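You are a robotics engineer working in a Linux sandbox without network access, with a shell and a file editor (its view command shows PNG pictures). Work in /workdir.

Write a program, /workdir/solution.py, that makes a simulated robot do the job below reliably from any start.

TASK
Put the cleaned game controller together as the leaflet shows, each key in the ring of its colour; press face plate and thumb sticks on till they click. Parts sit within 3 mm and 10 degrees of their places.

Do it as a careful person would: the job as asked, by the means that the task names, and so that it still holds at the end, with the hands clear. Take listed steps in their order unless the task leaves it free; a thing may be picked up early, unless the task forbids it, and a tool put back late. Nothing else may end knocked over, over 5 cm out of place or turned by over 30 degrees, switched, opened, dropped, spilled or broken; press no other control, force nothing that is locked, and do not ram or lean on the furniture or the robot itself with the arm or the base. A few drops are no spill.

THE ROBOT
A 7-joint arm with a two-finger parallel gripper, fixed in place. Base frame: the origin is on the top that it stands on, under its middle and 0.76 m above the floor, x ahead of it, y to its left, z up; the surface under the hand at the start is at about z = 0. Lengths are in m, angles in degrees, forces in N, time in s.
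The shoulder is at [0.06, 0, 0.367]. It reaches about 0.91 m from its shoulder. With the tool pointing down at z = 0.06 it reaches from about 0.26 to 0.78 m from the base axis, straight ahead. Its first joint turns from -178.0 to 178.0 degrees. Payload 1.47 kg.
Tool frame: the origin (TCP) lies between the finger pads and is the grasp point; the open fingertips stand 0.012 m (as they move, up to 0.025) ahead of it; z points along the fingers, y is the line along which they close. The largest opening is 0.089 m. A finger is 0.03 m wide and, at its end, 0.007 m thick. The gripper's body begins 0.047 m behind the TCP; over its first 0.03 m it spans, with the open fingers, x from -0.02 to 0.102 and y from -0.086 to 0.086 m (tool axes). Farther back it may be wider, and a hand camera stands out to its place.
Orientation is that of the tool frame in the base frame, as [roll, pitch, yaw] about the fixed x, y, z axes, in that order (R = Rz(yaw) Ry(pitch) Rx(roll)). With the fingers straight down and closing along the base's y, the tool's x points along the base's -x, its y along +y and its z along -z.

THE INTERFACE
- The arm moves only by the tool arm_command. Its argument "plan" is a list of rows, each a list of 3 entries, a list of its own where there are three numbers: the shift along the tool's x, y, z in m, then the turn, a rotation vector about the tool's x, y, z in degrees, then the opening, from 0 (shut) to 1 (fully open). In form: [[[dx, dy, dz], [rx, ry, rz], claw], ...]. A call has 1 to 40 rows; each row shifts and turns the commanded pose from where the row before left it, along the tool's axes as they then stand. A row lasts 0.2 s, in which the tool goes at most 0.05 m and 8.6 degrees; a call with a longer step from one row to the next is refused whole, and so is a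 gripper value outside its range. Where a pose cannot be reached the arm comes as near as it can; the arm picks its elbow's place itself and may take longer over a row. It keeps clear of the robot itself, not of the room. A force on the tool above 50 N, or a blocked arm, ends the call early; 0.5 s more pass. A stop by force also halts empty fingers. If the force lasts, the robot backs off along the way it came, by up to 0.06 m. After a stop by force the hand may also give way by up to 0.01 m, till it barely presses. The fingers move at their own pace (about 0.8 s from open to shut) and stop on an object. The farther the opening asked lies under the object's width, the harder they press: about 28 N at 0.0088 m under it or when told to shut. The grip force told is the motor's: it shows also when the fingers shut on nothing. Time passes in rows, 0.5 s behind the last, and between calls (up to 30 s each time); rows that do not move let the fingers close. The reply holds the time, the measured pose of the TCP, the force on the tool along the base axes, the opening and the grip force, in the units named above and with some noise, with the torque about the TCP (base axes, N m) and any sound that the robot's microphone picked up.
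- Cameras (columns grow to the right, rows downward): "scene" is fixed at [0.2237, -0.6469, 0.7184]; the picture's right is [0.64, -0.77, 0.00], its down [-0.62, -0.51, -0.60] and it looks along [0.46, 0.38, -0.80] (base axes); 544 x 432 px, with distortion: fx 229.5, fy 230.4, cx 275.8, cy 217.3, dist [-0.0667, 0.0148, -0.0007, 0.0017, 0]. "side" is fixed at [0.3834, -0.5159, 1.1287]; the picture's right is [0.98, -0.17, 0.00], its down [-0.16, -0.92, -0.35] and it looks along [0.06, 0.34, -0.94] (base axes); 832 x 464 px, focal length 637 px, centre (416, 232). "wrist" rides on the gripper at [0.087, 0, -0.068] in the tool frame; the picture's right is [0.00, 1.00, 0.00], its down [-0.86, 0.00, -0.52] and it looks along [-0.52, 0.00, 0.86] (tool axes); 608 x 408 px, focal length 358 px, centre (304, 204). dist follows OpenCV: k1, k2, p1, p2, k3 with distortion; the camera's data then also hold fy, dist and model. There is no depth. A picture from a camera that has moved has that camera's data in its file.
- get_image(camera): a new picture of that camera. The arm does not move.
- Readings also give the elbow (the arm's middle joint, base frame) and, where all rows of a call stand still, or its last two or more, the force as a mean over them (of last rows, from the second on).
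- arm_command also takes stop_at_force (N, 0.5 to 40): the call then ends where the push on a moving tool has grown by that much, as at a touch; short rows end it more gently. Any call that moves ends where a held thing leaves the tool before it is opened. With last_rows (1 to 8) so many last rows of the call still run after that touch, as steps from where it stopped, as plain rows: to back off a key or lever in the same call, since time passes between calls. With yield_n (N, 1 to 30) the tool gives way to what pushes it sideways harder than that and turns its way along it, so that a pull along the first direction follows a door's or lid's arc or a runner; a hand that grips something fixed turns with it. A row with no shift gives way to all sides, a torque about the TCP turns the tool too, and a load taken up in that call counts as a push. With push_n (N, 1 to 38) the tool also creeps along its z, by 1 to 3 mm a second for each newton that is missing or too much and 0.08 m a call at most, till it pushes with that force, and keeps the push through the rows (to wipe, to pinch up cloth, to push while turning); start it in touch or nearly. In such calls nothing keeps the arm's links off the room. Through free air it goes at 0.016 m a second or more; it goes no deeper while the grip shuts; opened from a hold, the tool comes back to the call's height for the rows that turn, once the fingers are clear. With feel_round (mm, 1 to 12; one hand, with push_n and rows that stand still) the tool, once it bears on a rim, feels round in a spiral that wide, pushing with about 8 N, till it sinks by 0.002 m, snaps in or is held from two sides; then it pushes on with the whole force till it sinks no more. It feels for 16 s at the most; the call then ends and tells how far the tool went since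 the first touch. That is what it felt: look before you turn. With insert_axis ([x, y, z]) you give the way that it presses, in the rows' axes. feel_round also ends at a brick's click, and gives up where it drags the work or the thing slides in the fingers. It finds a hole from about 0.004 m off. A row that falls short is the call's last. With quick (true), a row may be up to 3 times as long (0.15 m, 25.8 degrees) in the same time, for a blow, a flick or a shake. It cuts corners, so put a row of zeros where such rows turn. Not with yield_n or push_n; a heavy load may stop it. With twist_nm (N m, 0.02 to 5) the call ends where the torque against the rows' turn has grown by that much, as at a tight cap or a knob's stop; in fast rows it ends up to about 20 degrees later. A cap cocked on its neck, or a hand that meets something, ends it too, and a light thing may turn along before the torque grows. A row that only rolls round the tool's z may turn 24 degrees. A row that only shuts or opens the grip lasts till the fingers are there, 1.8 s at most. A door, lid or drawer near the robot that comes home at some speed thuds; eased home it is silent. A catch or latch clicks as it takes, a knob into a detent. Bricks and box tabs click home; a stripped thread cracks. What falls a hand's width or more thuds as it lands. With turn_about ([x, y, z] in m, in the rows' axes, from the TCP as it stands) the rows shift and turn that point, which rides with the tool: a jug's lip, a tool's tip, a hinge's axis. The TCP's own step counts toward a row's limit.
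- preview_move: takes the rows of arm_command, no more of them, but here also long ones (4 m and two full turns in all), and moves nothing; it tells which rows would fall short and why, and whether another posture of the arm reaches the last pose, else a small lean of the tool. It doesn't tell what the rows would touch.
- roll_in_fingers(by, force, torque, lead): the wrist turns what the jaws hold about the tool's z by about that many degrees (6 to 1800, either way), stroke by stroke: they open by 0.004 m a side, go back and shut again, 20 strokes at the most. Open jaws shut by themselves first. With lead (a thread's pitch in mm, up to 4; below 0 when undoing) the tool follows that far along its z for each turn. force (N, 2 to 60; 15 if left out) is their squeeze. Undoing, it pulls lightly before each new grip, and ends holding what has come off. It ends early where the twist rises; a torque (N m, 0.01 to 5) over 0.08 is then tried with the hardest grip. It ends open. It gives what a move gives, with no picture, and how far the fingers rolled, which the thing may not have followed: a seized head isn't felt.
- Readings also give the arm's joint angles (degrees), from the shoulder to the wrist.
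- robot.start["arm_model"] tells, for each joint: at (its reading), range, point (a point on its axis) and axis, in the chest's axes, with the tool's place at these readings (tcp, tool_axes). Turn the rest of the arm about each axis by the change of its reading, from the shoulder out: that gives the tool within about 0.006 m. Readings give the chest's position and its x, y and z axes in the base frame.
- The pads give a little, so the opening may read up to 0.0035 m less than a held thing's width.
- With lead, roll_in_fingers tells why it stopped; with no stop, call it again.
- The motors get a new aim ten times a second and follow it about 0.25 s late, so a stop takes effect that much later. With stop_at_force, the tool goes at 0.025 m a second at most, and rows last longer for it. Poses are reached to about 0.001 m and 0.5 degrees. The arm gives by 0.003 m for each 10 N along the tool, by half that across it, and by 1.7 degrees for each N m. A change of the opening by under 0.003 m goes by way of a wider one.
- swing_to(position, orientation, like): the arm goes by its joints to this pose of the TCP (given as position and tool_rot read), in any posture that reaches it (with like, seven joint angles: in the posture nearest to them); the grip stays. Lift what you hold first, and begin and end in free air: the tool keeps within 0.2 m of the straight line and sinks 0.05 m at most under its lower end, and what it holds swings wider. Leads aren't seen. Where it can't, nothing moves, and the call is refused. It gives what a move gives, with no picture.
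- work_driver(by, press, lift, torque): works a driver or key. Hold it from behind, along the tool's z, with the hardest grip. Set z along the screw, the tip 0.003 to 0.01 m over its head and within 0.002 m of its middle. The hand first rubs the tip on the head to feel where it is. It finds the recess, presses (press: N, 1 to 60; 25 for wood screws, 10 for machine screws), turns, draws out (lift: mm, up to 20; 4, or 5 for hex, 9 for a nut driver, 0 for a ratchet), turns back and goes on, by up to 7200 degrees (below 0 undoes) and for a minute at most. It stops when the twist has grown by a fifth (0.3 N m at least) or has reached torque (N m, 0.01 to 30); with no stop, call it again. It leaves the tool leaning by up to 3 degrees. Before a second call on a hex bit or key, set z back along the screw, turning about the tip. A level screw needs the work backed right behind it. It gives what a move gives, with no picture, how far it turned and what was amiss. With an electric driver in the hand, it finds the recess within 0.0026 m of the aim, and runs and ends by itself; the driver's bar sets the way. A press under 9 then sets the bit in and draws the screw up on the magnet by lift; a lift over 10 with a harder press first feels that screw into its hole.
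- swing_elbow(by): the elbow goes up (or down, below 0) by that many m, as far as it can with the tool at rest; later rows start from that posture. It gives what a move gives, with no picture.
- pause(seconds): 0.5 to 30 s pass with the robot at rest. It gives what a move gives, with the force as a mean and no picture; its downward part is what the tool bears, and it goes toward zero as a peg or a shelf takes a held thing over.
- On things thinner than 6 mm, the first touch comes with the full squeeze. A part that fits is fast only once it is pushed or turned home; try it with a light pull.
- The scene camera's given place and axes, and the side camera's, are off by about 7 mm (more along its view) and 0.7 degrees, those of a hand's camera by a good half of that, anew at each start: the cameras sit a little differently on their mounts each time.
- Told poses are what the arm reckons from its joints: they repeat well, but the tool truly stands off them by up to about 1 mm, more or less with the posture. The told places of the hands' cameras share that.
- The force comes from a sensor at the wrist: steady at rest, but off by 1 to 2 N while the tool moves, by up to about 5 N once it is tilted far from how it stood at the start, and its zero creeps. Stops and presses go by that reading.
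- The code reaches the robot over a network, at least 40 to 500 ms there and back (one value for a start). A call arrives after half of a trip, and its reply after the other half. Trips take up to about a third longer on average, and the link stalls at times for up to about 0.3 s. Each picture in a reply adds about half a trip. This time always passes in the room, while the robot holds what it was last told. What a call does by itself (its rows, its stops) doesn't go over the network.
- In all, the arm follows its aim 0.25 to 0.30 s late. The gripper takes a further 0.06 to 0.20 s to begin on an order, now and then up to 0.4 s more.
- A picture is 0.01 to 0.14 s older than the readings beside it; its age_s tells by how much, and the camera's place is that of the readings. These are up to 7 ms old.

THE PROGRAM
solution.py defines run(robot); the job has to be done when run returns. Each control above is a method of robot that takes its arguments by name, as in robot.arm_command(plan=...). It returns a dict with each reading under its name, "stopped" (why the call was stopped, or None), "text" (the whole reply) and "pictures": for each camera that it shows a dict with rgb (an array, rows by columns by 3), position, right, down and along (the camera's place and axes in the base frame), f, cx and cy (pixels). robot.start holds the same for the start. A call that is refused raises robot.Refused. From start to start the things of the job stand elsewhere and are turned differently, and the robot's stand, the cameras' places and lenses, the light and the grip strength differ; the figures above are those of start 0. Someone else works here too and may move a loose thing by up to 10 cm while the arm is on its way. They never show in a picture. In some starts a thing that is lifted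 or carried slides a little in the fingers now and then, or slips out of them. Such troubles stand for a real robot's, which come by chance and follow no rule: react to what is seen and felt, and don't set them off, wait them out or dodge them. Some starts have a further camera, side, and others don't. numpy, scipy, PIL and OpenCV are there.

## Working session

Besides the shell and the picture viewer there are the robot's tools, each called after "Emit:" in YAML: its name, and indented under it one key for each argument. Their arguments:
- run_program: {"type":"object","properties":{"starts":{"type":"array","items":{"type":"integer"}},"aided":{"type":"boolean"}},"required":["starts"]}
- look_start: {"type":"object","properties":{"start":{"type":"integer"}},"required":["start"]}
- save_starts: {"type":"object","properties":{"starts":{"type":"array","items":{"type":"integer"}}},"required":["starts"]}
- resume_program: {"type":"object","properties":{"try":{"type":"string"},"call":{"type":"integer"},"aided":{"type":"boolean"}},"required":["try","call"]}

Start 0 reads:
time: 0.0
position: [0.4502, -0.1089, 0.2867]
tool_rot: [180.0, 0.1, -179.9]
contact_force: [0.0, 0.0, 0.0]
moment: [0.0, 0.0, 0.0]
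width: 0.0888
grip_force: 0.0
joint angles: [-104.5, -53.9, 72.6, 129.9, 51.9, 78.9, 123.6]
elbow: [0.1662, 0.2081, 0.5519]
chest position: [-0.0002, 0.0, 0.3669]
chest axes: [[1.0, 0.0002, 0.0], [-0.0002, 1.0, 0.0], [0.0, 0.0, 1.0]]
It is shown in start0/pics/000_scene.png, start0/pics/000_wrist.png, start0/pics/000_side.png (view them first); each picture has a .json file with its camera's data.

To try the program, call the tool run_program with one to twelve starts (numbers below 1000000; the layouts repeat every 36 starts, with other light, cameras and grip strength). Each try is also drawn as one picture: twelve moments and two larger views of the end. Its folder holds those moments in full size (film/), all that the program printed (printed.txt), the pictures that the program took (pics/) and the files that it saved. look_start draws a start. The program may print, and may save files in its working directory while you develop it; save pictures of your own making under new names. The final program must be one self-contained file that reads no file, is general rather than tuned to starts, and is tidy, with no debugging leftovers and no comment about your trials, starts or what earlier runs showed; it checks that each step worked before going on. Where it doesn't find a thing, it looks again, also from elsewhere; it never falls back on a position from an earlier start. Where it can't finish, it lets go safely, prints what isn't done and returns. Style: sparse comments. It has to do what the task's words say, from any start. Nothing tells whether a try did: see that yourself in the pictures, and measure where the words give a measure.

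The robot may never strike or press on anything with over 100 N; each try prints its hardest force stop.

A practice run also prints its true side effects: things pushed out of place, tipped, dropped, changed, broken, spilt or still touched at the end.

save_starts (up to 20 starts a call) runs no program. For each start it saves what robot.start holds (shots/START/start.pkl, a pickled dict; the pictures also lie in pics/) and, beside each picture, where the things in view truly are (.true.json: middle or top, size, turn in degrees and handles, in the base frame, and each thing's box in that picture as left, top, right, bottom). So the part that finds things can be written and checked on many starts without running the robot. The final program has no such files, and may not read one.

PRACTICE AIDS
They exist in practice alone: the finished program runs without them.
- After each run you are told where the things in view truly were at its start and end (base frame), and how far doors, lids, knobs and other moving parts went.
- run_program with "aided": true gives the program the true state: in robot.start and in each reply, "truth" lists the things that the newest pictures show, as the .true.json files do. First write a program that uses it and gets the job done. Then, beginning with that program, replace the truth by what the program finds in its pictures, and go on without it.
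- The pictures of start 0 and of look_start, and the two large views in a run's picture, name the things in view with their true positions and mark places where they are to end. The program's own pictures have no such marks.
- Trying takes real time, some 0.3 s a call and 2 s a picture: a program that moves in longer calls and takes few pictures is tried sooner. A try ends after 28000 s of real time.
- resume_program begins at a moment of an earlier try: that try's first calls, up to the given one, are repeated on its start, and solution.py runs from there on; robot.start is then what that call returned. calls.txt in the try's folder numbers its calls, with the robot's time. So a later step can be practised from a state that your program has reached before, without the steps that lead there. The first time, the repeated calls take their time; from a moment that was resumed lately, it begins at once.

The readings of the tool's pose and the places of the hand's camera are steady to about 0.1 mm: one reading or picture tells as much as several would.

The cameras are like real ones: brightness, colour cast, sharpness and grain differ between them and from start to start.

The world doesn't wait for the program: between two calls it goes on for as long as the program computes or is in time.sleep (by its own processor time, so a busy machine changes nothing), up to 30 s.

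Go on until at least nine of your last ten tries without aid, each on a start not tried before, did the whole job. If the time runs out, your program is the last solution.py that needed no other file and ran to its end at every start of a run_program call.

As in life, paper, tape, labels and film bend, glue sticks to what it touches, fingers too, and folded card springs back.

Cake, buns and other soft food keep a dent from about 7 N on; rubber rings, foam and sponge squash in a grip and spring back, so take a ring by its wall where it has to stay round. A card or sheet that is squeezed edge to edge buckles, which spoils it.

```bash
cd /workdir; ls -laR . | head -50; cat start0/pics/*.json; nproc; free -g; python3 -c "import cv2, numpy, scipy; print(cv2.__version__, numpy.__version__, scipy.__version__)"
```

```text
.:
total 16
drwxr-xr-x  4 agent agent 4096 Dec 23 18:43 .
drwxr-xr-x 22 root  root  4096 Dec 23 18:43 ..
drwxr-xr-x  2 agent agent 4096 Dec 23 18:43 pics
drwxr-xr-x  3 agent agent 4096 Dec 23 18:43 start0

./pics:
total 8
drwxr-xr-x 2 agent agent 4096 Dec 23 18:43 .
drwxr-xr-x 4 agent agent 4096 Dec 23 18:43 ..

./start0:
total 12
drwxr-xr-x 3 agent agent 4096 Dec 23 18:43 .
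drwxr-xr-x 4 agent agent 4096 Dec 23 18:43 ..
drwxr-xr-x 2 agent agent 4096 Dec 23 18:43 pics

./start0/pics:
total 1168
drwxr-xr-x 2 agent agent   4096 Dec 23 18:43 .
drwxr-xr-x 3 agent agent   4096 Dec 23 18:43 ..
-rw-r--r-- 1 agent agent    276 Jan  1  1970 000_scene.json
-rw-r--r-- 1 agent agent 280324 Jan  1  1970 000_scene.png
-rw-r--r-- 1 agent agent    199 Jan  1  1970 000_side.json
-rw-r--r-- 1 agent agent 493419 Jan  1  1970 000_side.png
-rw-r--r-- 1 agent agent    196 Jan  1  1970 000_wrist.json
-rw-r--r-- 1 agent agent 397169 Jan  1  1970 000_wrist.png
{"position": [0.2237, -0.6469, 0.7184], "right": [0.6374, -0.7705, 0.0], "down": [-0.6189, -0.512, -0.5957], "along": [0.459, 0.3797, -0.8032], "f": 229.5, "cx": 275.8, "cy": 217.3, "fy": 230.4, "dist": [-0.0667, 0.0148, -0.0007, 0.0017, 0], "model": "radial", "age_s": 0.075}{"position": [0.3834, -0.5159, 1.1287], "right": [0.9847, -0.1745, 0.0], "down": [-0.1635, -0.9224, -0.3499], "along": [0.0611, 0.3445, -0.9368], "f": 637.4, "cx": 416.0, "cy": 232.0, "age_s": 0.079}{"position": [0.3651, -0.1103, 0.3535], "right": [0.0004, 1.0, 0.0009], "down": [0.8552, -0.0008, 0.5183], "along": [0.5183, 0.0005, -0.8552], "f": 358.4, "cx": 304.0, "cy": 204.0, "age_s": 0.014}2
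               total        used        free      shared  buff/cache   available
Mem:               3           0           3           0           0           3
Swap:              0           0           0
4.12.0 2.3.5 1.16.1
```

View /workdir/start0/pics/000_scene.png

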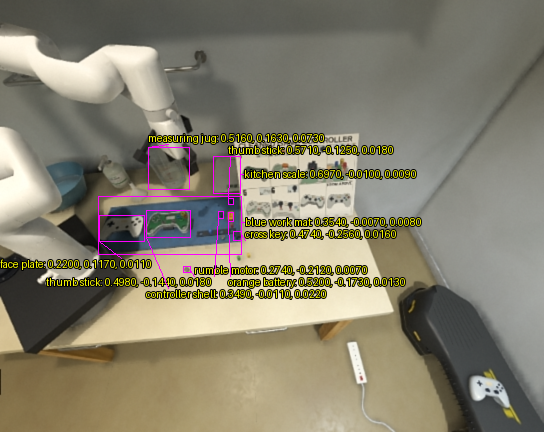

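View /workdir/start0/pics/000_wrist.png

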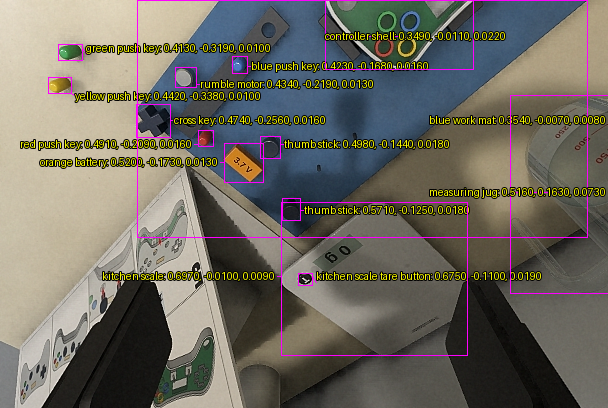

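View /workdir/start0/pics/000_side.png

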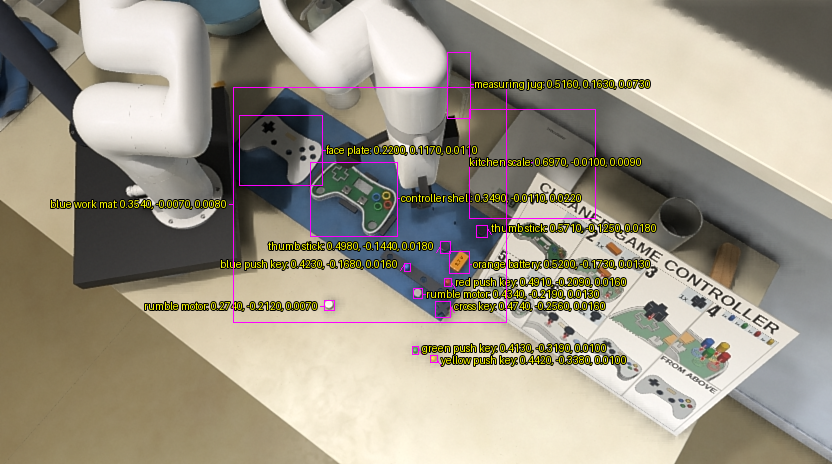

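Emit:
save_starts:
  starts: [0,1,2,3,4,5,6,7,8,9,10,11,12,13,14,15,16,17,18,19]

```text
shots/0: start.pkl, pics/000_scene.true.json, pics/000_wrist.true.json, pics/000_side.true.json
shots/1: start.pkl, pics/000_scene.true.json, pics/000_wrist.true.json, pics/000_side.true.json
shots/2: start.pkl, pics/000_scene.true.json, pics/000_wrist.true.json, pics/000_side.true.json
shots/3: start.pkl, 
shots/4: start.pkl, 
shots/5: start.pkl, 
shots/6: start.pkl, pics/000_scene.true.json, pics/000_wrist.true.json, pics/000_side.true.json
shots/7: start.pkl, 
shots/8: start.pkl, pics/000_scene.true.json, pics/000_wrist.true.json, pics/000_side.true.json
shots/9: start.pkl, 
shots/10: start.pkl, 
shots/11: start.pkl, 
shots/12: start.pkl, pics/000_scene.true.json, pics/000_wrist.true.json, pics/000_side.true.json
shots/13: start.pkl, pics/000_scene.true.json, pics/000_wrist.true.json, pics/000_side.true.json
shots/14: start.pkl, pics/000_scene.true.json, pics/000_wrist.true.json, pics/000_side.true.json
shots/15: start.pkl, 
shots/16: start.pkl, 
shots/17: start.pkl, pics/000_scene.true.json, pics/000_wrist.true.json, pics/000_side.true.json
shots/18: start.pkl, pics/000_scene.true.json, pics/000_wrist.true.json, pics/000_side.true.json
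shots/19: start.pkl, pics/000_scene.true.json, pics/000_wrist.true.json, pics/000_side.true.json
```

Emit:
save_starts:
  starts: [20,21,22,23,24,25,26,27,28,29,30,31,32,33,34,35]

```text
shots/20: start.pkl, 
shots/21: start.pkl, pics/000_scene.true.json, pics/000_wrist.true.json, pics/000_side.true.json
shots/22: start.pkl, 
shots/23: start.pkl, 
shots/24: start.pkl, pics/000_scene.true.json, pics/000_wrist.true.json, pics/000_side.true.json
shots/25: start.pkl, 
shots/26: start.pkl, pics/000_scene.true.json, pics/000_wrist.true.json, pics/000_side.true.json
shots/27: start.pkl, pics/000_scene.true.json, pics/000_wrist.true.json, pics/000_side.true.json
shots/28: start.pkl, pics/000_scene.true.json, pics/000_wrist.true.json, pics/000_side.true.json
shots/29: start.pkl, pics/000_scene.true.json, pics/000_wrist.true.json, pics/000_side.true.json
shots/30: start.pkl, 
shots/31: start.pkl, pics/000_scene.true.json, pics/000_wrist.true.json, pics/000_side.true.json
shots/32: start.pkl, 
shots/33: start.pkl, pics/000_scene.true.json, pics/000_wrist.true.json, pics/000_side.true.json
shots/34: start.pkl, pics/000_scene.true.json, pics/000_wrist.true.json, pics/000_side.true.json
shots/35: start.pkl, pics/000_scene.true.json, pics/000_wrist.true.json, pics/000_side.true.json
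```

```bash
cd /workdir; ls -R shots/0 shots/3; cat shots/0/pics/000_side.true.json; python3 -c "
import pickle
d=pickle.load(open('shots/0/start.pkl','rb'))
for k,v in d.items():
    if k!='pictures': print(k, ':', v)
for k,v in d['pictures'].items():
    print(k, {a:(b if a!='rgb' else b.shape) for a,b in v.items()})
"
```

```text
shots/0:
pics
start.pkl

shots/0/pics:
000_scene.json
000_scene.png
000_scene.true.json
000_side.json
000_side.png
000_side.true.json
000_wrist.json
000_wrist.png
000_wrist.true.json

shots/3:
pics
start.pkl

shots/3/pics:
000_scene.json
000_scene.png
000_side.json
000_side.png
000_wrist.json
000_wrist.png
{"time_s": 0.0, "things": [{"name": "rumble motor", "centre": [0.274, -0.212, 0.007], "size": [0.016, 0.016, 0.013], "yaw": -74.0, "tilt": 0, "foot_top_z": [0.0, 0.013], "box": [324, 300, 334, 310]}, {"name": "rumble motor", "centre": [0.434, -0.219, 0.013], "size": [0.016, 0.016, 0.013], "yaw": -41.0, "tilt": 0, "foot_top_z": [0.006, 0.019], "box": [413, 288, 422, 298]}, {"name": "orange battery", "centre": [0.52, -0.173, 0.013], "size": [0.036, 0.02, 0.013], "yaw": 45.0, "tilt": 0, "foot_top_z": [0.006, 0.019], "box": [449, 251, 469, 273]}, {"name": "yellow push key", "centre": [0.442, -0.338, 0.01], "size": [0.011, 0.011, 0.02], "yaw": 103.0, "tilt": 0, "foot_top_z": [0.0, 0.021], "box": [430, 355, 437, 362]}, {"name": "red push key", "centre": [0.491, -0.209, 0.016], "size": [0.011, 0.011, 0.02], "yaw": -60.0, "tilt": 0, "foot_top_z": [0.006, 0.027], "box": [444, 278, 451, 286]}, {"name": "green push key", "centre": [0.413, -0.319, 0.01], "size": [0.011, 0.011, 0.02], "yaw": -33.0, "tilt": 0, "foot_top_z": [0.0, 0.021], "box": [412, 346, 418, 354]}, {"name": "blue push key", "centre": [0.423, -0.168, 0.016], "size": [0.011, 0.011, 0.02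], "yaw": -45.0, "tilt": 0, "foot_top_z": [0.006, 0.027], "box": [404, 263, 410, 271]}, {"name": "cross key", "centre": [0.474, -0.256, 0.016], "size": [0.027, 0.027, 0.02], "yaw": 115.0, "tilt": 0, "foot_top_z": [0.006, 0.026], "box": [435, 301, 450, 317]}, {"name": "face plate", "centre": [0.22, 0.117, 0.011], "size": [0.159, 0.097, 0.009], "yaw": -45.0, "tilt": 0, "foot_top_z": [0.006, 0.015], "box": [239, 115, 322, 185]}, {"name": "thumb stick", "centre": [0.571, -0.125, 0.018], "size": [0.019, 0.019, 0.025], "yaw": 170.0, "tilt": 0, "foot_top_z": [0.006, 0.031], "box": [476, 225, 487, 237]}, {"name": "thumb stick", "centre": [0.498, -0.144, 0.018], "size": [0.019, 0.019, 0.025], "yaw": 75.0, "tilt": 0, "foot_top_z": [0.006, 0.031], "box": [440, 241, 450, 253]}, {"name": "controller shell", "centre": [0.349, -0.011, 0.022], "size": [0.159, 0.097, 0.031], "yaw": -45.0, "tilt": 0, "foot_top_z": [0.006, 0.037], "box": [310, 162, 397, 236]}, {"name": "blue work mat", "centre": [0.354, -0.007, 0.008], "size": [0.54, 0.22, 0.016], "yaw": -45.0, "tilt": 0, "foot_top_z": [0.0, 0.016], "box": [233, 87, 506, 322]}, {"name": "kitchen scale tare button", "centre": [0.675, -0.11, 0.019], "handles": [[0.675, -0.11, 0.021]], "moves": "slides", "axis": [0.0, 0.0, -1.0], "now": -0.0, "shut_open": [0.0, 0.002]}, {"name": "measuring jug", "centre": [0.516, 0.163, 0.073], "size": [0.173, 0.12, 0.145], "yaw": -35.0, "tilt": 0, "foot_top_z": [0.0, 0.145], "handles": [[0.582, 0.117, 0.08]], "box": [447, 52, 470, 118]}, {"name": "kitchen scale", "centre": [0.697, -0.01, 0.009], "size": [0.17, 0.22, 0.018], "yaw": -45.0, "tilt": 0, "foot_top_z": [0.0, 0.018], "box": [469, 109, 595, 218]}]}stopped : None
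text : time: 0.0
position: [0.4502, -0.1089, 0.2867]
tool_rot: [180.0, 0.1, -179.9]
contact_force: [0.0, 0.0, 0.0]
moment: [0.0, 0.0, 0.0]
width: 0.0888
grip_force: 0.0
joint angles: [-104.5, -53.9, 72.6, 129.9, 51.9, 78.9, 123.6]
elbow: [0.1662, 0.2081, 0.5519]
chest position: [-0.0002, 0.0, 0.3669]
chest axes: [[1.0, 0.0002, 0.0], [-0.0002, 1.0, 0.0], [0.0, 0.0, 1.0]]
time : 0.0
position : [0.4502, -0.1089, 0.2867]
tool_rot : [180.0, 0.1, -179.9]
contact_force : [0.0, 0.0, 0.0]
moment : [0.0, 0.0, 0.0]
width : 0.0888
grip_force : 0.0
joint angles : [-104.5, -53.9, 72.6, 129.9, 51.9, 78.9, 123.6]
elbow : [0.1662, 0.2081, 0.5519]
chest position : [-0.0002, 0.0, 0.3669]
chest axes : [[1.0, 0.0002, 0.0], [-0.0002, 1.0, 0.0], [0.0, 0.0, 1.0]]
arm_model : {'at': [-104.54, -53.94, 72.6, 129.93, 51.88, 78.86, 123.59], 'range': [[-175.0, 175.0], [-116.0, 118.0], [-175.0, 175.0], [-3.0, 181.0], [-175.0, 175.0], [-95.0, 178.0], [-175.0, 175.0]], 'point': [[0.06, 0.0, 0.0], [0.06, 0.0, 0.0], [0.1195, 0.2293, 0.1725], [0.1656, 0.2077, 0.1852], [0.4078, -0.0459, 0.1663], [0.4078, -0.0459, 0.1663], [0.4501, -0.1091, 0.0694]], 'axis': [[0.0, 0.0, 1.0], [0.968, -0.2511, 0.0], [0.203, 0.7825, 0.5887], [0.4305, 0.4687, -0.7714], [0.5441, -0.8166, -0.1925], [0.8323, 0.5543, 0.001], [0.0012, 0.0, -1.0]], 'slides': [False, False, False, False, False, False, False], 'tcp': [0.4503, -0.1091, -0.0804], 'tool_axes': [[-1.0, -0.0013, -0.0012], [-0.0013, 1.0, 0.0], [0.0012, 0.0, -1.0]]}
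scene {'position': array([ 0.2237, -0.6469,  0.7184]), 'right': array([ 0.6374, -0.7705,  0.    ]), 'down': array([-0.6189, -0.512 , -0.5957]), 'along': array([ 0.459 ,  0.3797, -0.8032]), 'f': 229.5, 'cx': 275.8, 'cy': 217.3, 'fy': 230.4, 'dist': array([-0.0667,  0.0148, -0.0007,  0.0017,  0.    ]), 'model': 'radial', 'age_s': 0.075, 'rgb': (432, 544, 3)}
wrist {'position': array([ 0.3651, -0.1103,  0.3535]), 'right': array([4.e-04, 1.e+00, 9.e-04]), 'down': array([ 8.552e-01, -8.000e-04,  5.183e-01]), 'along': array([ 5.183e-01,  5.000e-04, -8.552e-01]), 'f': 358.4, 'cx': 304.0, 'cy': 204.0, 'age_s': 0.014, 'rgb': (408, 608, 3)}
side {'position': array([ 0.3834, -0.5159,  1.1287]), 'right': array([ 0.9847, -0.1745,  0.    ]), 'down': array([-0.1635, -0.9224, -0.3499]), 'along': array([ 0.0611,  0.3445, -0.9368]), 'f': 637.4, 'cx': 416.0, 'cy': 232.0, 'age_s': 0.079, 'rgb': (464, 832, 3)}
```

```bash
cd /workdir; cat > /tmp/mos.py <<'E'
import cv2,numpy as np,os,sys,json
for cam,sc,cols in (('scene',0.75,4),('wrist',0.66,4),('side',0.6,3)):
  for part in range(3):
    ims=[]
    for s in range(part*12,part*12+12):
        p=f'shots/{s}/pics/000_{cam}.png'
        if os.path.exists(p):
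            im=cv2.imread(p); im=cv2.resize(im,None,fx=sc,fy=sc,interpolation=cv2.INTER_AREA)
        else: im=np.zeros((100,100,3),np.uint8)
        cv2.putText(im,str(s),(5,20),0,0.7,(0,0,255),2)
        ims.append(im)
    H=max(i.shape[0] for i in ims);W=max(i.shape[1] for i in ims)
    out=np.zeros((H*(12//cols),W*cols,3),np.uint8)
    for k,i in enumerate(ims):
        out[k//cols*H:k//cols*H+i.shape[0],k%cols*W:k%cols*W+i.shape[1]]=i
    cv2.imwrite(f'/tmp/mos_{cam}{part}.png',out)
E
python3 /tmp/mos.py; python3 - <<'E'
import pickle,numpy as np
for s in range(36):
    d=pickle.load(open(f'/workdir/shots/{s}/start.pkl','rb'))
    print(s,d['position'],d['tool_rot'],d['chest position'],[ (k,v['rgb'].shape[:2],round(v['f']),np.round(v['position'],2).tolist()) for k,v in d['pictures'].items()])
E
```

```text
0 [0.4502, -0.1089, 0.2867] [180.0, 0.1, -179.9] [-0.0002, 0.0, 0.3669] [('scene', (432, 544), 230, [0.22, -0.65, 0.72]), ('wrist', (408, 608), 358, [0.37, -0.11, 0.35]), ('side', (464, 832), 637, [0.38, -0.52, 1.13])]
1 [0.2471, -0.4325, 0.29] [-179.9, 0.1, 179.9] [0.0002, 0.0, 0.3668] [('scene', (432, 544), 266, [0.4, -0.5, 0.56]), ('wrist', (408, 608), 358, [0.16, -0.43, 0.35]), ('side', (464, 832), 637, [0.26, -0.52, 1.11])]
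2 [0.3073, -0.2818, 0.2455] [-180.0, 0.0, -179.9] [-0.0001, 0.0001, 0.3671] [('scene', (432, 544), 259, [0.4, -0.64, 0.56]), ('wrist', (408, 608), 358, [0.22, -0.28, 0.31]), ('side', (464, 832), 637, [0.49, -0.35, 1.13])]
3 [0.4809, 0.0426, 0.2475] [180.0, 0.1, -180.0] [-0.0, 0.0002, 0.3671] [('scene', (432, 544), 242, [0.05, 0.49, 0.55]), ('wrist', (408, 608), 358, [0.4, 0.04, 0.31]), ('side', (464, 832), 637, [0.36, -0.63, 1.09])]
4 [0.465, -0.0459, 0.3524] [-179.9, 0.0, -180.0] [0.0, -0.0001, 0.3668] [('scene', (432, 544), 258, [0.22, -0.64, 0.56]), ('wrist', (408, 608), 358, [0.38, -0.05, 0.42]), ('side', (464, 832), 637, [0.24, -0.54, 1.08])]
5 [0.4589, 0.0616, 0.2907] [180.0, 0.0, -179.9] [0.0001, -0.0001, 0.3669] [('scene', (432, 544), 298, [0.05, -0.5, 0.73]), ('wrist', (408, 608), 358, [0.37, 0.06, 0.36]), ('side', (464, 832), 637, [0.27, -0.36, 1.11])]
6 [0.2633, -0.4036, 0.3424] [-179.9, 0.0, -179.9] [-0.0001, -0.0, 0.367] [('scene', (432, 544), 284, [0.4, -0.64, 0.56]), ('wrist', (408, 608), 358, [0.18, -0.4, 0.41]), ('side', (464, 832), 637, [0.35, -0.6, 1.07])]
7 [0.3437, 0.1321, 0.2857] [180.0, -0.1, -180.0] [-0.0001, 0.0001, 0.3671] [('scene', (432, 544), 272, [0.4, -0.5, 0.72]), ('wrist', (408, 608), 358, [0.26, 0.13, 0.35]), ('side', (464, 832), 637, [0.21, -0.51, 1.08])]
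8 [0.4642, -0.2152, 0.341] [180.0, -0.1, -180.0] [-0.0001, -0.0001, 0.3669] [('scene', (432, 544), 237, [0.05, -0.64, 0.56]), ('wrist', (408, 608), 358, [0.38, -0.21, 0.41]), ('side', (464, 832), 637, [0.34, -0.6, 1.09])]
9 [0.2783, 0.2718, 0.2465] [180.0, 0.0, 180.0] [0.0, -0.0001, 0.3669] [('scene', (432, 544), 251, [0.4, -0.64, 0.72]), ('wrist', (408, 608), 358, [0.19, 0.27, 0.31]), ('side', (464, 832), 637, [0.68, 0.05, 1.12])]
10 [0.4101, 0.2152, 0.333] [-180.0, 0.0, -180.0] [-0.0001, 0.0, 0.367] [('scene', (432, 544), 262, [0.06, 0.65, 0.56]), ('wrist', (408, 608), 358, [0.32, 0.22, 0.4]), ('side', (464, 832), 637, [0.39, -0.67, 1.1])]
11 [0.4558, 0.1637, 0.3291] [-179.9, 0.0, 179.9] [-0.0, 0.0001, 0.367] [('scene', (432, 544), 274, [0.22, -0.5, 0.56]), ('wrist', (408, 608), 358, [0.37, 0.16, 0.4]), ('side', (464, 832), 637, [0.29, -0.54, 1.08])]
12 [0.267, -0.4582, 0.2724] [-180.0, 0.0, -180.0] [0.0, -0.0, 0.367] [('scene', (432, 544), 233, [0.4, -0.49, 0.54]), ('wrist', (408, 608), 358, [0.18, -0.46, 0.34]), ('side', (464, 832), 637, [0.37, -0.36, 1.2])]
13 [0.2083, -0.3981, 0.3491] [-180.0, 0.0, -180.0] [0.0001, 0.0, 0.3669] [('scene', (432, 544), 247, [0.4, -0.5, 0.56]), ('wrist', (408, 608), 358, [0.12, -0.4, 0.42]), ('side', (464, 832), 630, [0.43, -0.91, 0.95])]
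14 [0.4376, -0.2698, 0.2525] [180.0, 0.0, -180.0] [0.0001, 0.0002, 0.367] [('scene', (432, 544), 259, [0.05, 0.64, 0.57]), ('wrist', (408, 608), 358, [0.35, -0.27, 0.32]), ('side', (464, 832), 637, [0.52, -0.49, 1.08])]
15 [0.4191, 0.3185, 0.287] [180.0, 0.0, 179.9] [-0.0, 0.0, 0.3669] [('scene', (432, 544), 290, [0.22, -0.49, 0.56]), ('wrist', (408, 608), 358, [0.33, 0.32, 0.35]), ('side', (464, 832), 637, [0.82, -0.21, 1.08])]
16 [0.4142, 0.1724, 0.3143] [180.0, 0.0, -180.0] [0.0, -0.0, 0.3671] [('scene', (432, 544), 231, [0.22, -0.65, 0.72]), ('wrist', (408, 608), 358, [0.33, 0.17, 0.38]), ('side', (464, 832), 637, [0.14, -0.52, 1.08])]
17 [0.3188, -0.3675, 0.3308] [-180.0, 0.0, 180.0] [-0.0, 0.0001, 0.367] [('scene', (432, 544), 258, [0.22, -0.64, 0.56]), ('wrist', (408, 608), 358, [0.23, -0.37, 0.4]), ('side', (464, 832), 618, [0.25, -0.15, 1.13])]
18 [0.3245, -0.3805, 0.3261] [-179.9, -0.1, -179.8] [-0.0, -0.0001, 0.3671] [('scene', (432, 544), 241, [0.05, -0.5, 0.55]), ('wrist', (408, 608), 358, [0.24, -0.38, 0.39]), ('side', (464, 832), 636, [-0.18, -0.6, 1.1])]
19 [0.5339, -0.0084, 0.2488] [-180.0, 0.1, -180.0] [-0.0001, 0.0002, 0.3668] [('scene', (432, 544), 228, [0.06, -0.65, 0.72]), ('wrist', (408, 608), 358, [0.45, -0.01, 0.32]), ('side', (464, 832), 637, [0.39, -0.55, 1.09])]
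20 [0.4954, 0.1267, 0.2491] [-180.0, -0.1, -180.0] [0.0, 0.0, 0.367] [('scene', (432, 544), 240, [0.05, -0.64, 0.56]), ('wrist', (408, 608), 358, [0.41, 0.13, 0.32]), ('side', (464, 832), 630, [0.36, -0.27, 1.13])]
21 [0.3973, -0.0363, 0.3535] [179.9, 0.0, -180.0] [0.0002, -0.0001, 0.367] [('scene', (432, 544), 248, [0.06, -0.5, 0.72]), ('wrist', (408, 608), 358, [0.31, -0.04, 0.42]), ('side', (464, 832), 637, [0.22, -0.52, 1.07])]
22 [0.3634, 0.1463, 0.2625] [-180.0, 0.0, -180.0] [-0.0, 0.0, 0.3669] [('scene', (432, 544), 233, [0.22, -0.64, 0.72]), ('wrist', (408, 608), 358, [0.28, 0.15, 0.33]), ('side', (464, 832), 615, [0.26, -0.6, 1.08])]
23 [0.442, 0.1374, 0.3256] [180.0, 0.0, 180.0] [0.0001, 0.0001, 0.3671] [('scene', (432, 544), 248, [0.22, -0.49, 0.55]), ('wrist', (408, 608), 358, [0.35, 0.14, 0.39]), ('side', (464, 832), 637, [0.26, -0.48, 1.12])]
24 [0.4558, -0.2426, 0.2867] [180.0, 0.0, -180.0] [0.0001, 0.0, 0.3668] [('scene', (432, 544), 268, [0.4, -0.5, 0.56]), ('wrist', (408, 608), 358, [0.37, -0.24, 0.35]), ('side', (464, 832), 622, [0.6, -1.11, 0.8])]
25 [0.4486, -0.1136, 0.3276] [-180.0, 0.0, -180.0] [-0.0002, -0.0001, 0.367] [('scene', (432, 544), 243, [0.05, 0.49, 0.56]), ('wrist', (408, 608), 358, [0.36, -0.11, 0.39]), ('side', (464, 832), 632, [0.4, -0.54, 1.14])]
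26 [0.2959, -0.2443, 0.3237] [-180.0, 0.0, 180.0] [0.0, -0.0001, 0.367] [('scene', (432, 544), 279, [0.4, -0.5, 0.56]), ('wrist', (408, 608), 358, [0.21, -0.25, 0.39]), ('side', (464, 832), 637, [0.5, -1.03, 0.85])]
27 [0.2964, -0.3011, 0.3505] [180.0, 0.0, -180.0] [-0.0002, -0.0, 0.367] [('scene', (432, 544), 246, [0.05, -0.64, 0.56]), ('wrist', (408, 608), 358, [0.21, -0.3, 0.42]), ('side', (464, 832), 637, [0.58, -1.08, 0.67])]
28 [0.3933, -0.3107, 0.2536] [-180.0, 0.0, 180.0] [-0.0001, 0.0001, 0.367] [('scene', (432, 544), 298, [0.05, -0.49, 0.56]), ('wrist', (408, 608), 358, [0.31, -0.31, 0.32]), ('side', (464, 832), 637, [0.36, -0.22, 1.12])]
29 [0.4142, -0.207, 0.3344] [-179.9, 0.0, -180.0] [0.0001, 0.0002, 0.3669] [('scene', (432, 544), 207, [0.22, -0.64, 0.56]), ('wrist', (408, 608), 358, [0.33, -0.21, 0.4]), ('side', (464, 832), 637, [0.35, -0.74, 1.09])]
30 [0.4342, 0.0546, 0.3014] [-179.9, 0.0, -179.9] [-0.0001, -0.0001, 0.367] [('scene', (432, 544), 303, [0.22, -0.5, 0.72]), ('wrist', (408, 608), 358, [0.35, 0.05, 0.37]), ('side', (464, 832), 637, [0.35, -0.62, 1.13])]
31 [0.2865, -0.277, 0.3381] [-180.0, 0.0, -179.9] [0.0, 0.0, 0.3669] [('scene', (432, 544), 302, [0.06, -0.5, 0.57]), ('wrist', (408, 608), 358, [0.2, -0.28, 0.4]), ('side', (464, 832), 637, [0.28, -0.57, 1.1])]
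32 [0.4412, 0.1391, 0.2895] [-180.0, 0.0, 180.0] [-0.0001, 0.0001, 0.367] [('scene', (432, 544), 307, [0.05, -0.64, 0.72]), ('wrist', (408, 608), 358, [0.35, 0.14, 0.36]), ('side', (464, 832), 637, [0.19, -0.53, 1.11])]
33 [0.3538, -0.2441, 0.3341] [180.0, 0.0, -180.0] [0.0, -0.0, 0.367] [('scene', (432, 544), 234, [0.05, -0.64, 0.72]), ('wrist', (408, 608), 358, [0.27, -0.25, 0.4]), ('side', (464, 832), 637, [-0.34, -0.2, 0.73])]
34 [0.3272, -0.4202, 0.3533] [-180.0, 0.0, 180.0] [0.0002, 0.0, 0.367] [('scene', (432, 544), 240, [0.06, 0.64, 0.57]), ('wrist', (408, 608), 358, [0.24, -0.42, 0.42]), ('side', (464, 832), 637, [0.52, -1.03, 0.89])]
35 [0.2053, -0.4324, 0.2753] [180.0, 0.0, -180.0] [-0.0001, -0.0002, 0.367] [('scene', (432, 544), 238, [0.4, -0.5, 0.71]), ('wrist', (408, 608), 358, [0.12, -0.43, 0.34]), ('side', (464, 832), 596, [0.63, -1.15, 0.71])]
```

View /tmp/mos_side0.png

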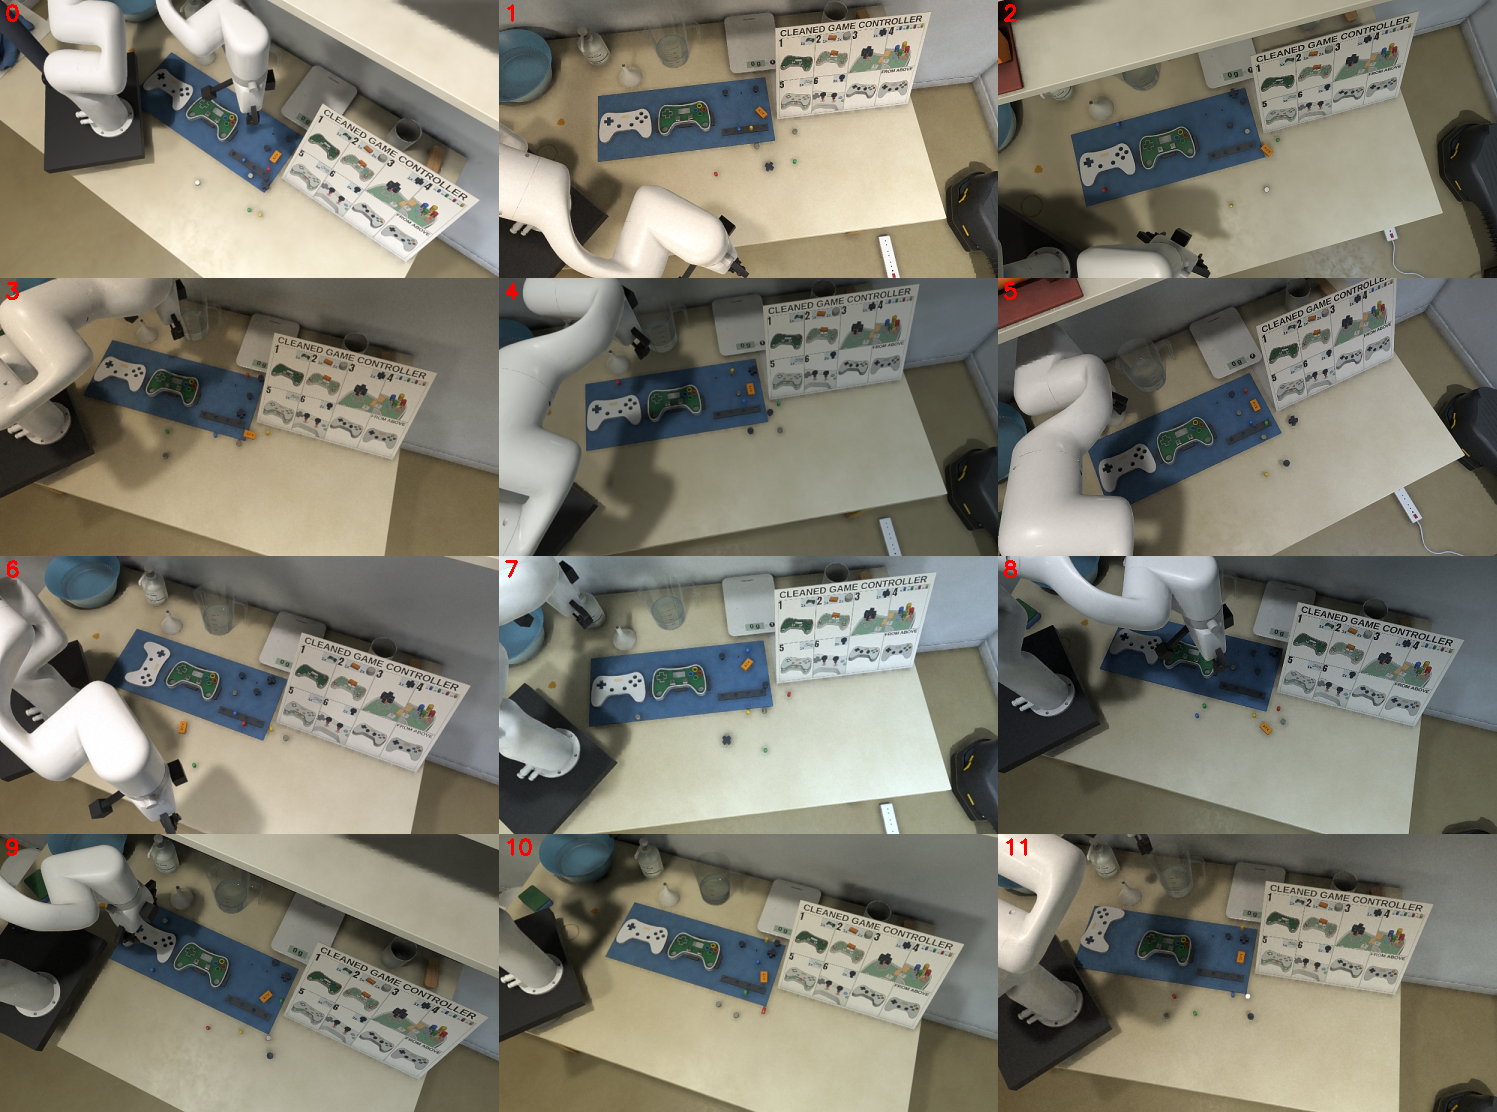

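View /tmp/mos_side1.png

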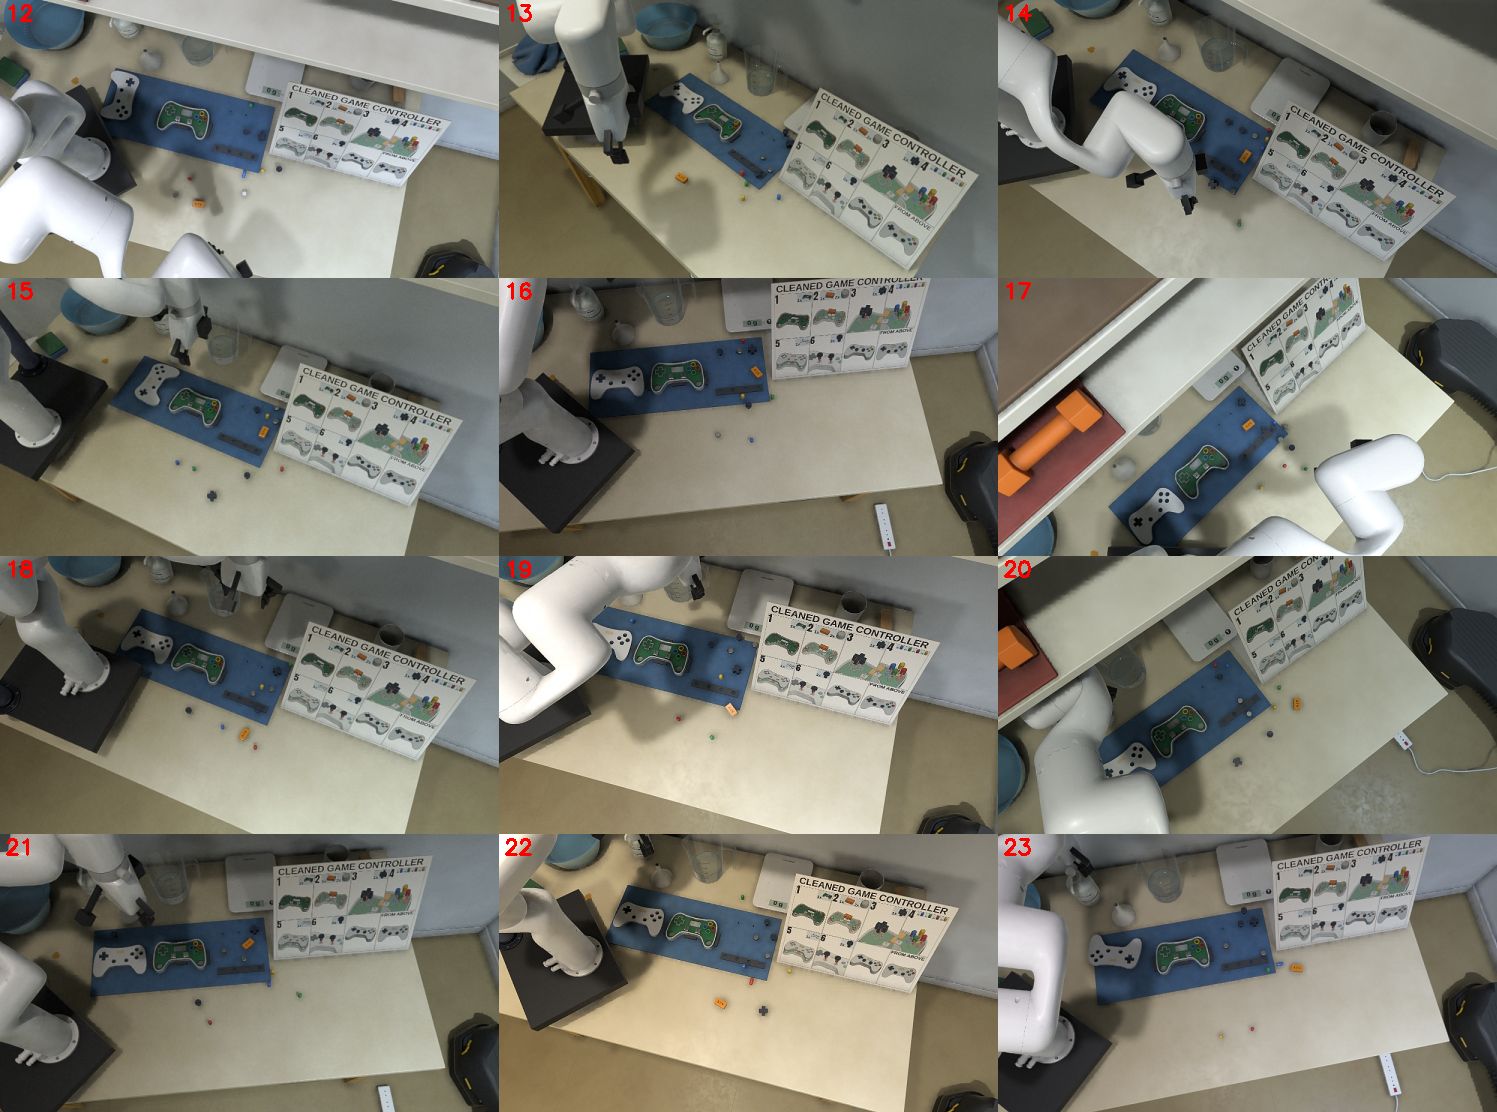

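```bash
cd /workdir; python3 - <<'E'
import json,glob,numpy as np
for s in range(36):
    T={}
    for f in glob.glob(f'shots/{s}/pics/*.true.json'):
        for t in json.load(open(f))['things']:
            T[(t['name'],tuple(t['centre']))]=t
    if not T: continue
    mat=[t for t in T.values() if t['name']=='blue work mat'][0]
    a=np.radians(mat['yaw']);R=np.array([[np.cos(a),np.sin(a)],[-np.sin(a),np.cos(a)]])
    print(s,'mat',mat['centre'],mat['yaw'])
    o=[]
    for k,t in sorted(T.items()):
        if t['name'] in('blue work mat','kitchen scale tare button'):continue
        p=R@(np.array(t['centre'][:2])-mat['centre'][:2])*1000
        n=t['name'].replace(' push key','').replace('controller ','').replace('rumble ','').replace('orange ','').replace('thumb ','')
        o.append(f"{n}({p[0]:.0f},{p[1]:.0f},z{t['foot_top_z'][0]*1000:.0f},a{(t['yaw']-mat['yaw']+180)%360-180:.0f}{',T%d'%t['tilt'] if t['tilt'] else ''})" if 'yaw' in t else n)
    print('   ',' '.join(o))
E
```

```text
0 mat [0.354, -0.007, 0.008] -45.0
    blue(163,-65,z6,a0) shell(-1,-6,z6,a0) cross key(261,-91,z6,a160) face plate(-182,-7,z6,a0) green(262,-179,z0,a12) kitchen scale(245,240,z0,a0) measuring jug(-6,235,z0,a10) battery(235,0,z6,a90) red(240,-46,z6,a-15) motor(88,-202,z0,a-29) motor(206,-93,z6,a4) stick(199,5,z6,a120) stick(237,70,z6,a-145) yellow(296,-172,z0,a148)Traceback (most recent call last):
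  File "<stdin>", line 8, in <module>
IndexError: list index out of range
```

```bash
cd /workdir; python3 - <<'E'
import json,glob,numpy as np
for s in range(36):
    T={}
    for f in glob.glob(f'shots/{s}/pics/*.true.json'):
        for t in json.load(open(f))['things']:
            T[(t['name'],tuple(t['centre']))]=t
    if not T: continue
    mat=[t for t in T.values() if 'mat' in t['name']]
    if not mat: print(s,'nomat',[k[0] for k in T]); continue
    mat=mat[0]
    a=np.radians(mat['yaw']);R=np.array([[np.cos(a),np.sin(a)],[-np.sin(a),np.cos(a)]])
    print(s,mat['name'],mat['centre'],mat['yaw'],mat['size'])
    o=[]
    for k,t in sorted(T.items()):
        if t is mat or t['name'] in('kitchen scale tare button','kitchen scale','measuring jug'):continue
        p=R@(np.array(t['centre'][:2])-mat['centre'][:2])*1000
        n=t['name'].replace(' push key','').replace('controller ','').replace('rumble ','').replace('orange ','').replace('thumb ','')
        o.append(f"{n}({p[0]:.0f},{p[1]:.0f},z{t['foot_top_z'][0]*1000:.0f},a{(t['yaw']-mat['yaw']+180)%360-180:.0f}{',T%d'%t['tilt'] if t['tilt'] else ''})" if 'yaw' in t else n)
    print('   ',' '.join(o))
E
```

```text
0 blue work mat [0.354, -0.007, 0.008] -45.0 [0.54, 0.22, 0.016]
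    blue(163,-65,z6,a0) shell(-1,-6,z6,a0) cross key(261,-91,z6,a160) face plate(-182,-7,z6,a0) green(262,-179,z0,a12) battery(235,0,z6,a90) red(240,-46,z6,a-15) motor(88,-202,z0,a-29) motor(206,-93,z6,a4) stick(199,5,z6,a120) stick(237,70,z6,a-145) yellow(296,-172,z0,a148)
1 nomat ['rumble motor', 'rumble motor', 'orange battery', 'yellow push key', 'red push key', 'green push key', 'blue push key', 'cross key', 'face plate', 'thumb stick', 'thumb stick']
2 blue work mat [0.495, -0.078, 0.008] -45.0 [0.54, 0.22, 0.016]
    blue(-122,99,z6,a46) shell(-0,-6,z6,a0) cross key(230,100,z6,a-88) face plate(-182,-6,z6,a0) green(320,-71,z0,a-97) battery(280,-92,z0,a121,T13) red(-204,-78,z6,a-136) motor(249,-202,z0,a-122) motor(240,-23,z6,a101) stick(195,4,z6,a-148) stick(251,63,z6,a1) yellow(137,-219,z0,a51)
6 nomat ['rumble motor', 'rumble motor', 'orange battery', 'yellow push key', 'red push key', 'green push key', 'blue push key', 'cross key', 'face plate', 'thumb stick', 'thumb stick']
8 blue work mat [0.46, -0.042, 0.008] -45.0 [0.54, 0.22, 0.016]
    blue(74,-180,z0,a144) shell(-0,-7,z6,a0) cross key(244,83,z6,a117) face plate(-182,-7,z6,a0) green(86,-144,z0,a45) battery(281,-163,z0,a-31) red(303,-94,z0,a-138) motor(135,-1,z6,a0) motor(326,-129,z0,a175) stick(214,1,z6,a-82) stick(185,59,z6,a0) yellow(238,-134,z0,a-17)
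12 nomat ['rumble motor', 'rumble motor', 'orange battery', 'yellow push key', 'red push key', 'green push key', 'blue push key', 'cross key', 'face plate', 'thumb stick', 'thumb stick', 'right bench drawer']
13 nomat ['rumble motor', 'rumble motor', 'orange battery', 'yellow push key', 'red push key', 'green push key', 'blue push key', 'cross key', 'face plate', 'thumb stick', 'thumb stick']
14 blue work mat [0.424, -0.007, 0.008] -45.0 [0.54, 0.22, 0.016]
    blue(264,46,z6,a-42) leaflet(495,55,z0,a0) shell(1,-6,z6,a0) cross key(203,-118,z-2,a-57,T19) face plate(-182,-6,z6,a0) green(327,-173,z0,a-119) battery(235,-0,z6,a90) red(250,105,z6,a37) motor(260,-106,z6,a152) motor(224,69,z6,a-3) stick(135,60,z6,a0) stick(185,61,z6,a0) yellow(260,78,z6,a-160)
17 nomat ['rumble motor', 'rumble motor', 'orange battery', 'yellow push key', 'red push key', 'green push key', 'blue push key', 'cross key', 'face plate', 'thumb stick', 'thumb stick']
18 blue work mat [0.245, -0.255, 0.008] -90.0 [0.54, 0.22, 0.016]
    blue(150,-166,z0,a-173) shell(-0,-6,z6,a0) cross key(235,62,z6,a0) face plate(-182,-6,z6,a0) green(265,97,z6,a-46) battery(217,-161,z0,a-100) red(263,-185,z0,a109) motor(193,-34,z6,a-56) motor(241,-0,z6,a80) stick(38,-160,z0,a-22) stick(227,-81,z6,a-50) yellow(210,-4,z6,a-108)
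19 blue work mat [0.389, -0.042, 0.008] -45.0 [0.54, 0.22, 0.016]
    blue(-124,76,z6,a48) shell(-0,-7,z6,a0) cross key(231,6,z6,a34) face plate(-182,-6,z6,a0) green(215,-209,z0,a-67) battery(247,-117,z0,a142,T16) red(105,-182,z0,a-91) motor(197,59,z6,a21) motor(262,98,z6,a165) stick(135,60,z6,a0) stick(211,105,z6,a5) yellow(190,-29,z6,a-86)
21 blue work mat [0.46, -0.042, 0.008] -45.0 [0.54, 0.22, 0.016]
    blue(262,-122,z0,a156) shell(-0,-7,z6,a0) cross key(235,62,z6,a0) face plate(-182,-7,z6,a0) green(349,-163,z0,a-5) battery(211,14,z6,a-141) hand weight(-78,23,z726,a0) red(81,-222,z0,a-146) red work mat(-112,108,z720,a0) motor(135,-1,z6,a0) motor(193,-35,z6,a69) stick(-200,80,z6,a169) stick(49,-163,z0,a105) yellow(277,-83,z0,a-52)
24 blue work mat [0.46, -0.113, 0.008] -45.0 [0.54, 0.22, 0.016]
    blue(135,-151,z0,a-125) shell(-1,-6,z6,a0) cross key(245,18,z6,a-119) face plate(-182,-7,z6,a0) green(303,-81,z0,a73) battery(252,-33,z6,a-151) red(194,-28,z6,a50) motor(260,-120,z-1,a-63,T14) motor(228,-84,z6,a170) stick(135,60,z6,a0) stick(185,60,z6,a0) yellow(270,-192,z0,a-141)
26 blue work mat [0.495, -0.078, 0.008] -45.0 [0.54, 0.22, 0.016]
    blue(243,-200,z0,a-16) shell(-0,-6,z6,a0) cross key(281,-75,z-2,a150,T16) face plate(-182,-6,z6,a0) green(100,-186,z0,a144) battery(235,0,z6,a90) red(125,-241,z0,a62) motor(203,-45,z6,a107) motor(199,-13,z6,a161) stick(185,60,z6,a0) stick(237,107,z6,a86) yellow(247,49,z6,a101)
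27 nomat ['rumble motor', 'rumble motor', 'orange battery', 'yellow push key', 'red push key', 'green push key', 'blue push key', 'cross key', 'face plate', 'thumb stick', 'thumb stick']
28 blue work mat [0.389, 0.028, 0.008] -45.0 [0.54, 0.22, 0.016]
    blue(187,-109,z6,a170) leaflet(495,55,z0,a0) shell(-1,-6,z6,a0) cross key(250,79,z6,a143) face plate(-182,-6,z6,a0) green(266,-119,z0,a123) battery(279,-75,z0,a-41,T13) red(116,192,z0,a162) right bench drawer motor(-149,-83,z6,a21) motor(134,-0,z6,a0) stick(194,-42,z6,a155) stick(135,60,z6,a0) yellow(235,-46,z6,a-152)
29 blue work mat [0.389, -0.113, 0.008] -45.0 [0.54, 0.22, 0.016]
    blue(63,-211,z0,a73) shell(-0,-7,z6,a0) cross key(235,62,z6,a0) face plate(-182,-6,z6,a0) green(359,-147,z0,a-49) battery(235,-0,z6,a90) red(199,81,z6,a138) motor(202,-218,z0,a148) motor(194,-106,z6,a-71) stick(254,-107,z6,a-67) stick(196,-28,z6,a0) yellow(206,-149,z0,a-26)
31 blue work mat [0.46, -0.042, 0.008] -45.0 [0.54, 0.22, 0.016]
    blue(199,-30,z6,a114) shell(-0,-7,z6,a0) cross key(215,-225,z0,a-148) face plate(-182,-7,z6,a0) green(190,-139,z0,a-159) battery(254,-165,z0,a-26) red(211,23,z6,a-130) motor(261,-105,z6,a-21) motor(231,57,z6,a151) stick(210,-98,z6,a-173) stick(185,59,z6,a0) yellow(264,-43,z6,a3)
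33 blue work mat [0.389, -0.042, 0.008] -45.0 [0.54, 0.22, 0.016]
    blue(163,-66,z6,a0) shell(-0,-7,z6,a0) cross key(246,54,z6,a84) face plate(-182,-6,z6,a0) green(256,-243,z0,a124) battery(215,-16,z6,a19) red(59,-144,z0,a-60) motor(123,-269,z0,a-142) motor(135,-1,z6,a0) stick(-124,-93,z6,a133) stick(185,59,z6,a0) yellow(194,-228,z0,a150)
34 nomat ['rumble motor', 'rumble motor', 'orange battery', 'yellow push key', 'red push key', 'green push key', 'blue push key', 'cross key', 'face plate', 'thumb stick', 'thumb stick']
35 nomat ['rumble motor', 'rumble motor', 'orange battery', 'yellow push key', 'red push key', 'green push key', 'blue push key', 'cross key', 'face plate', 'thumb stick', 'thumb stick']
```

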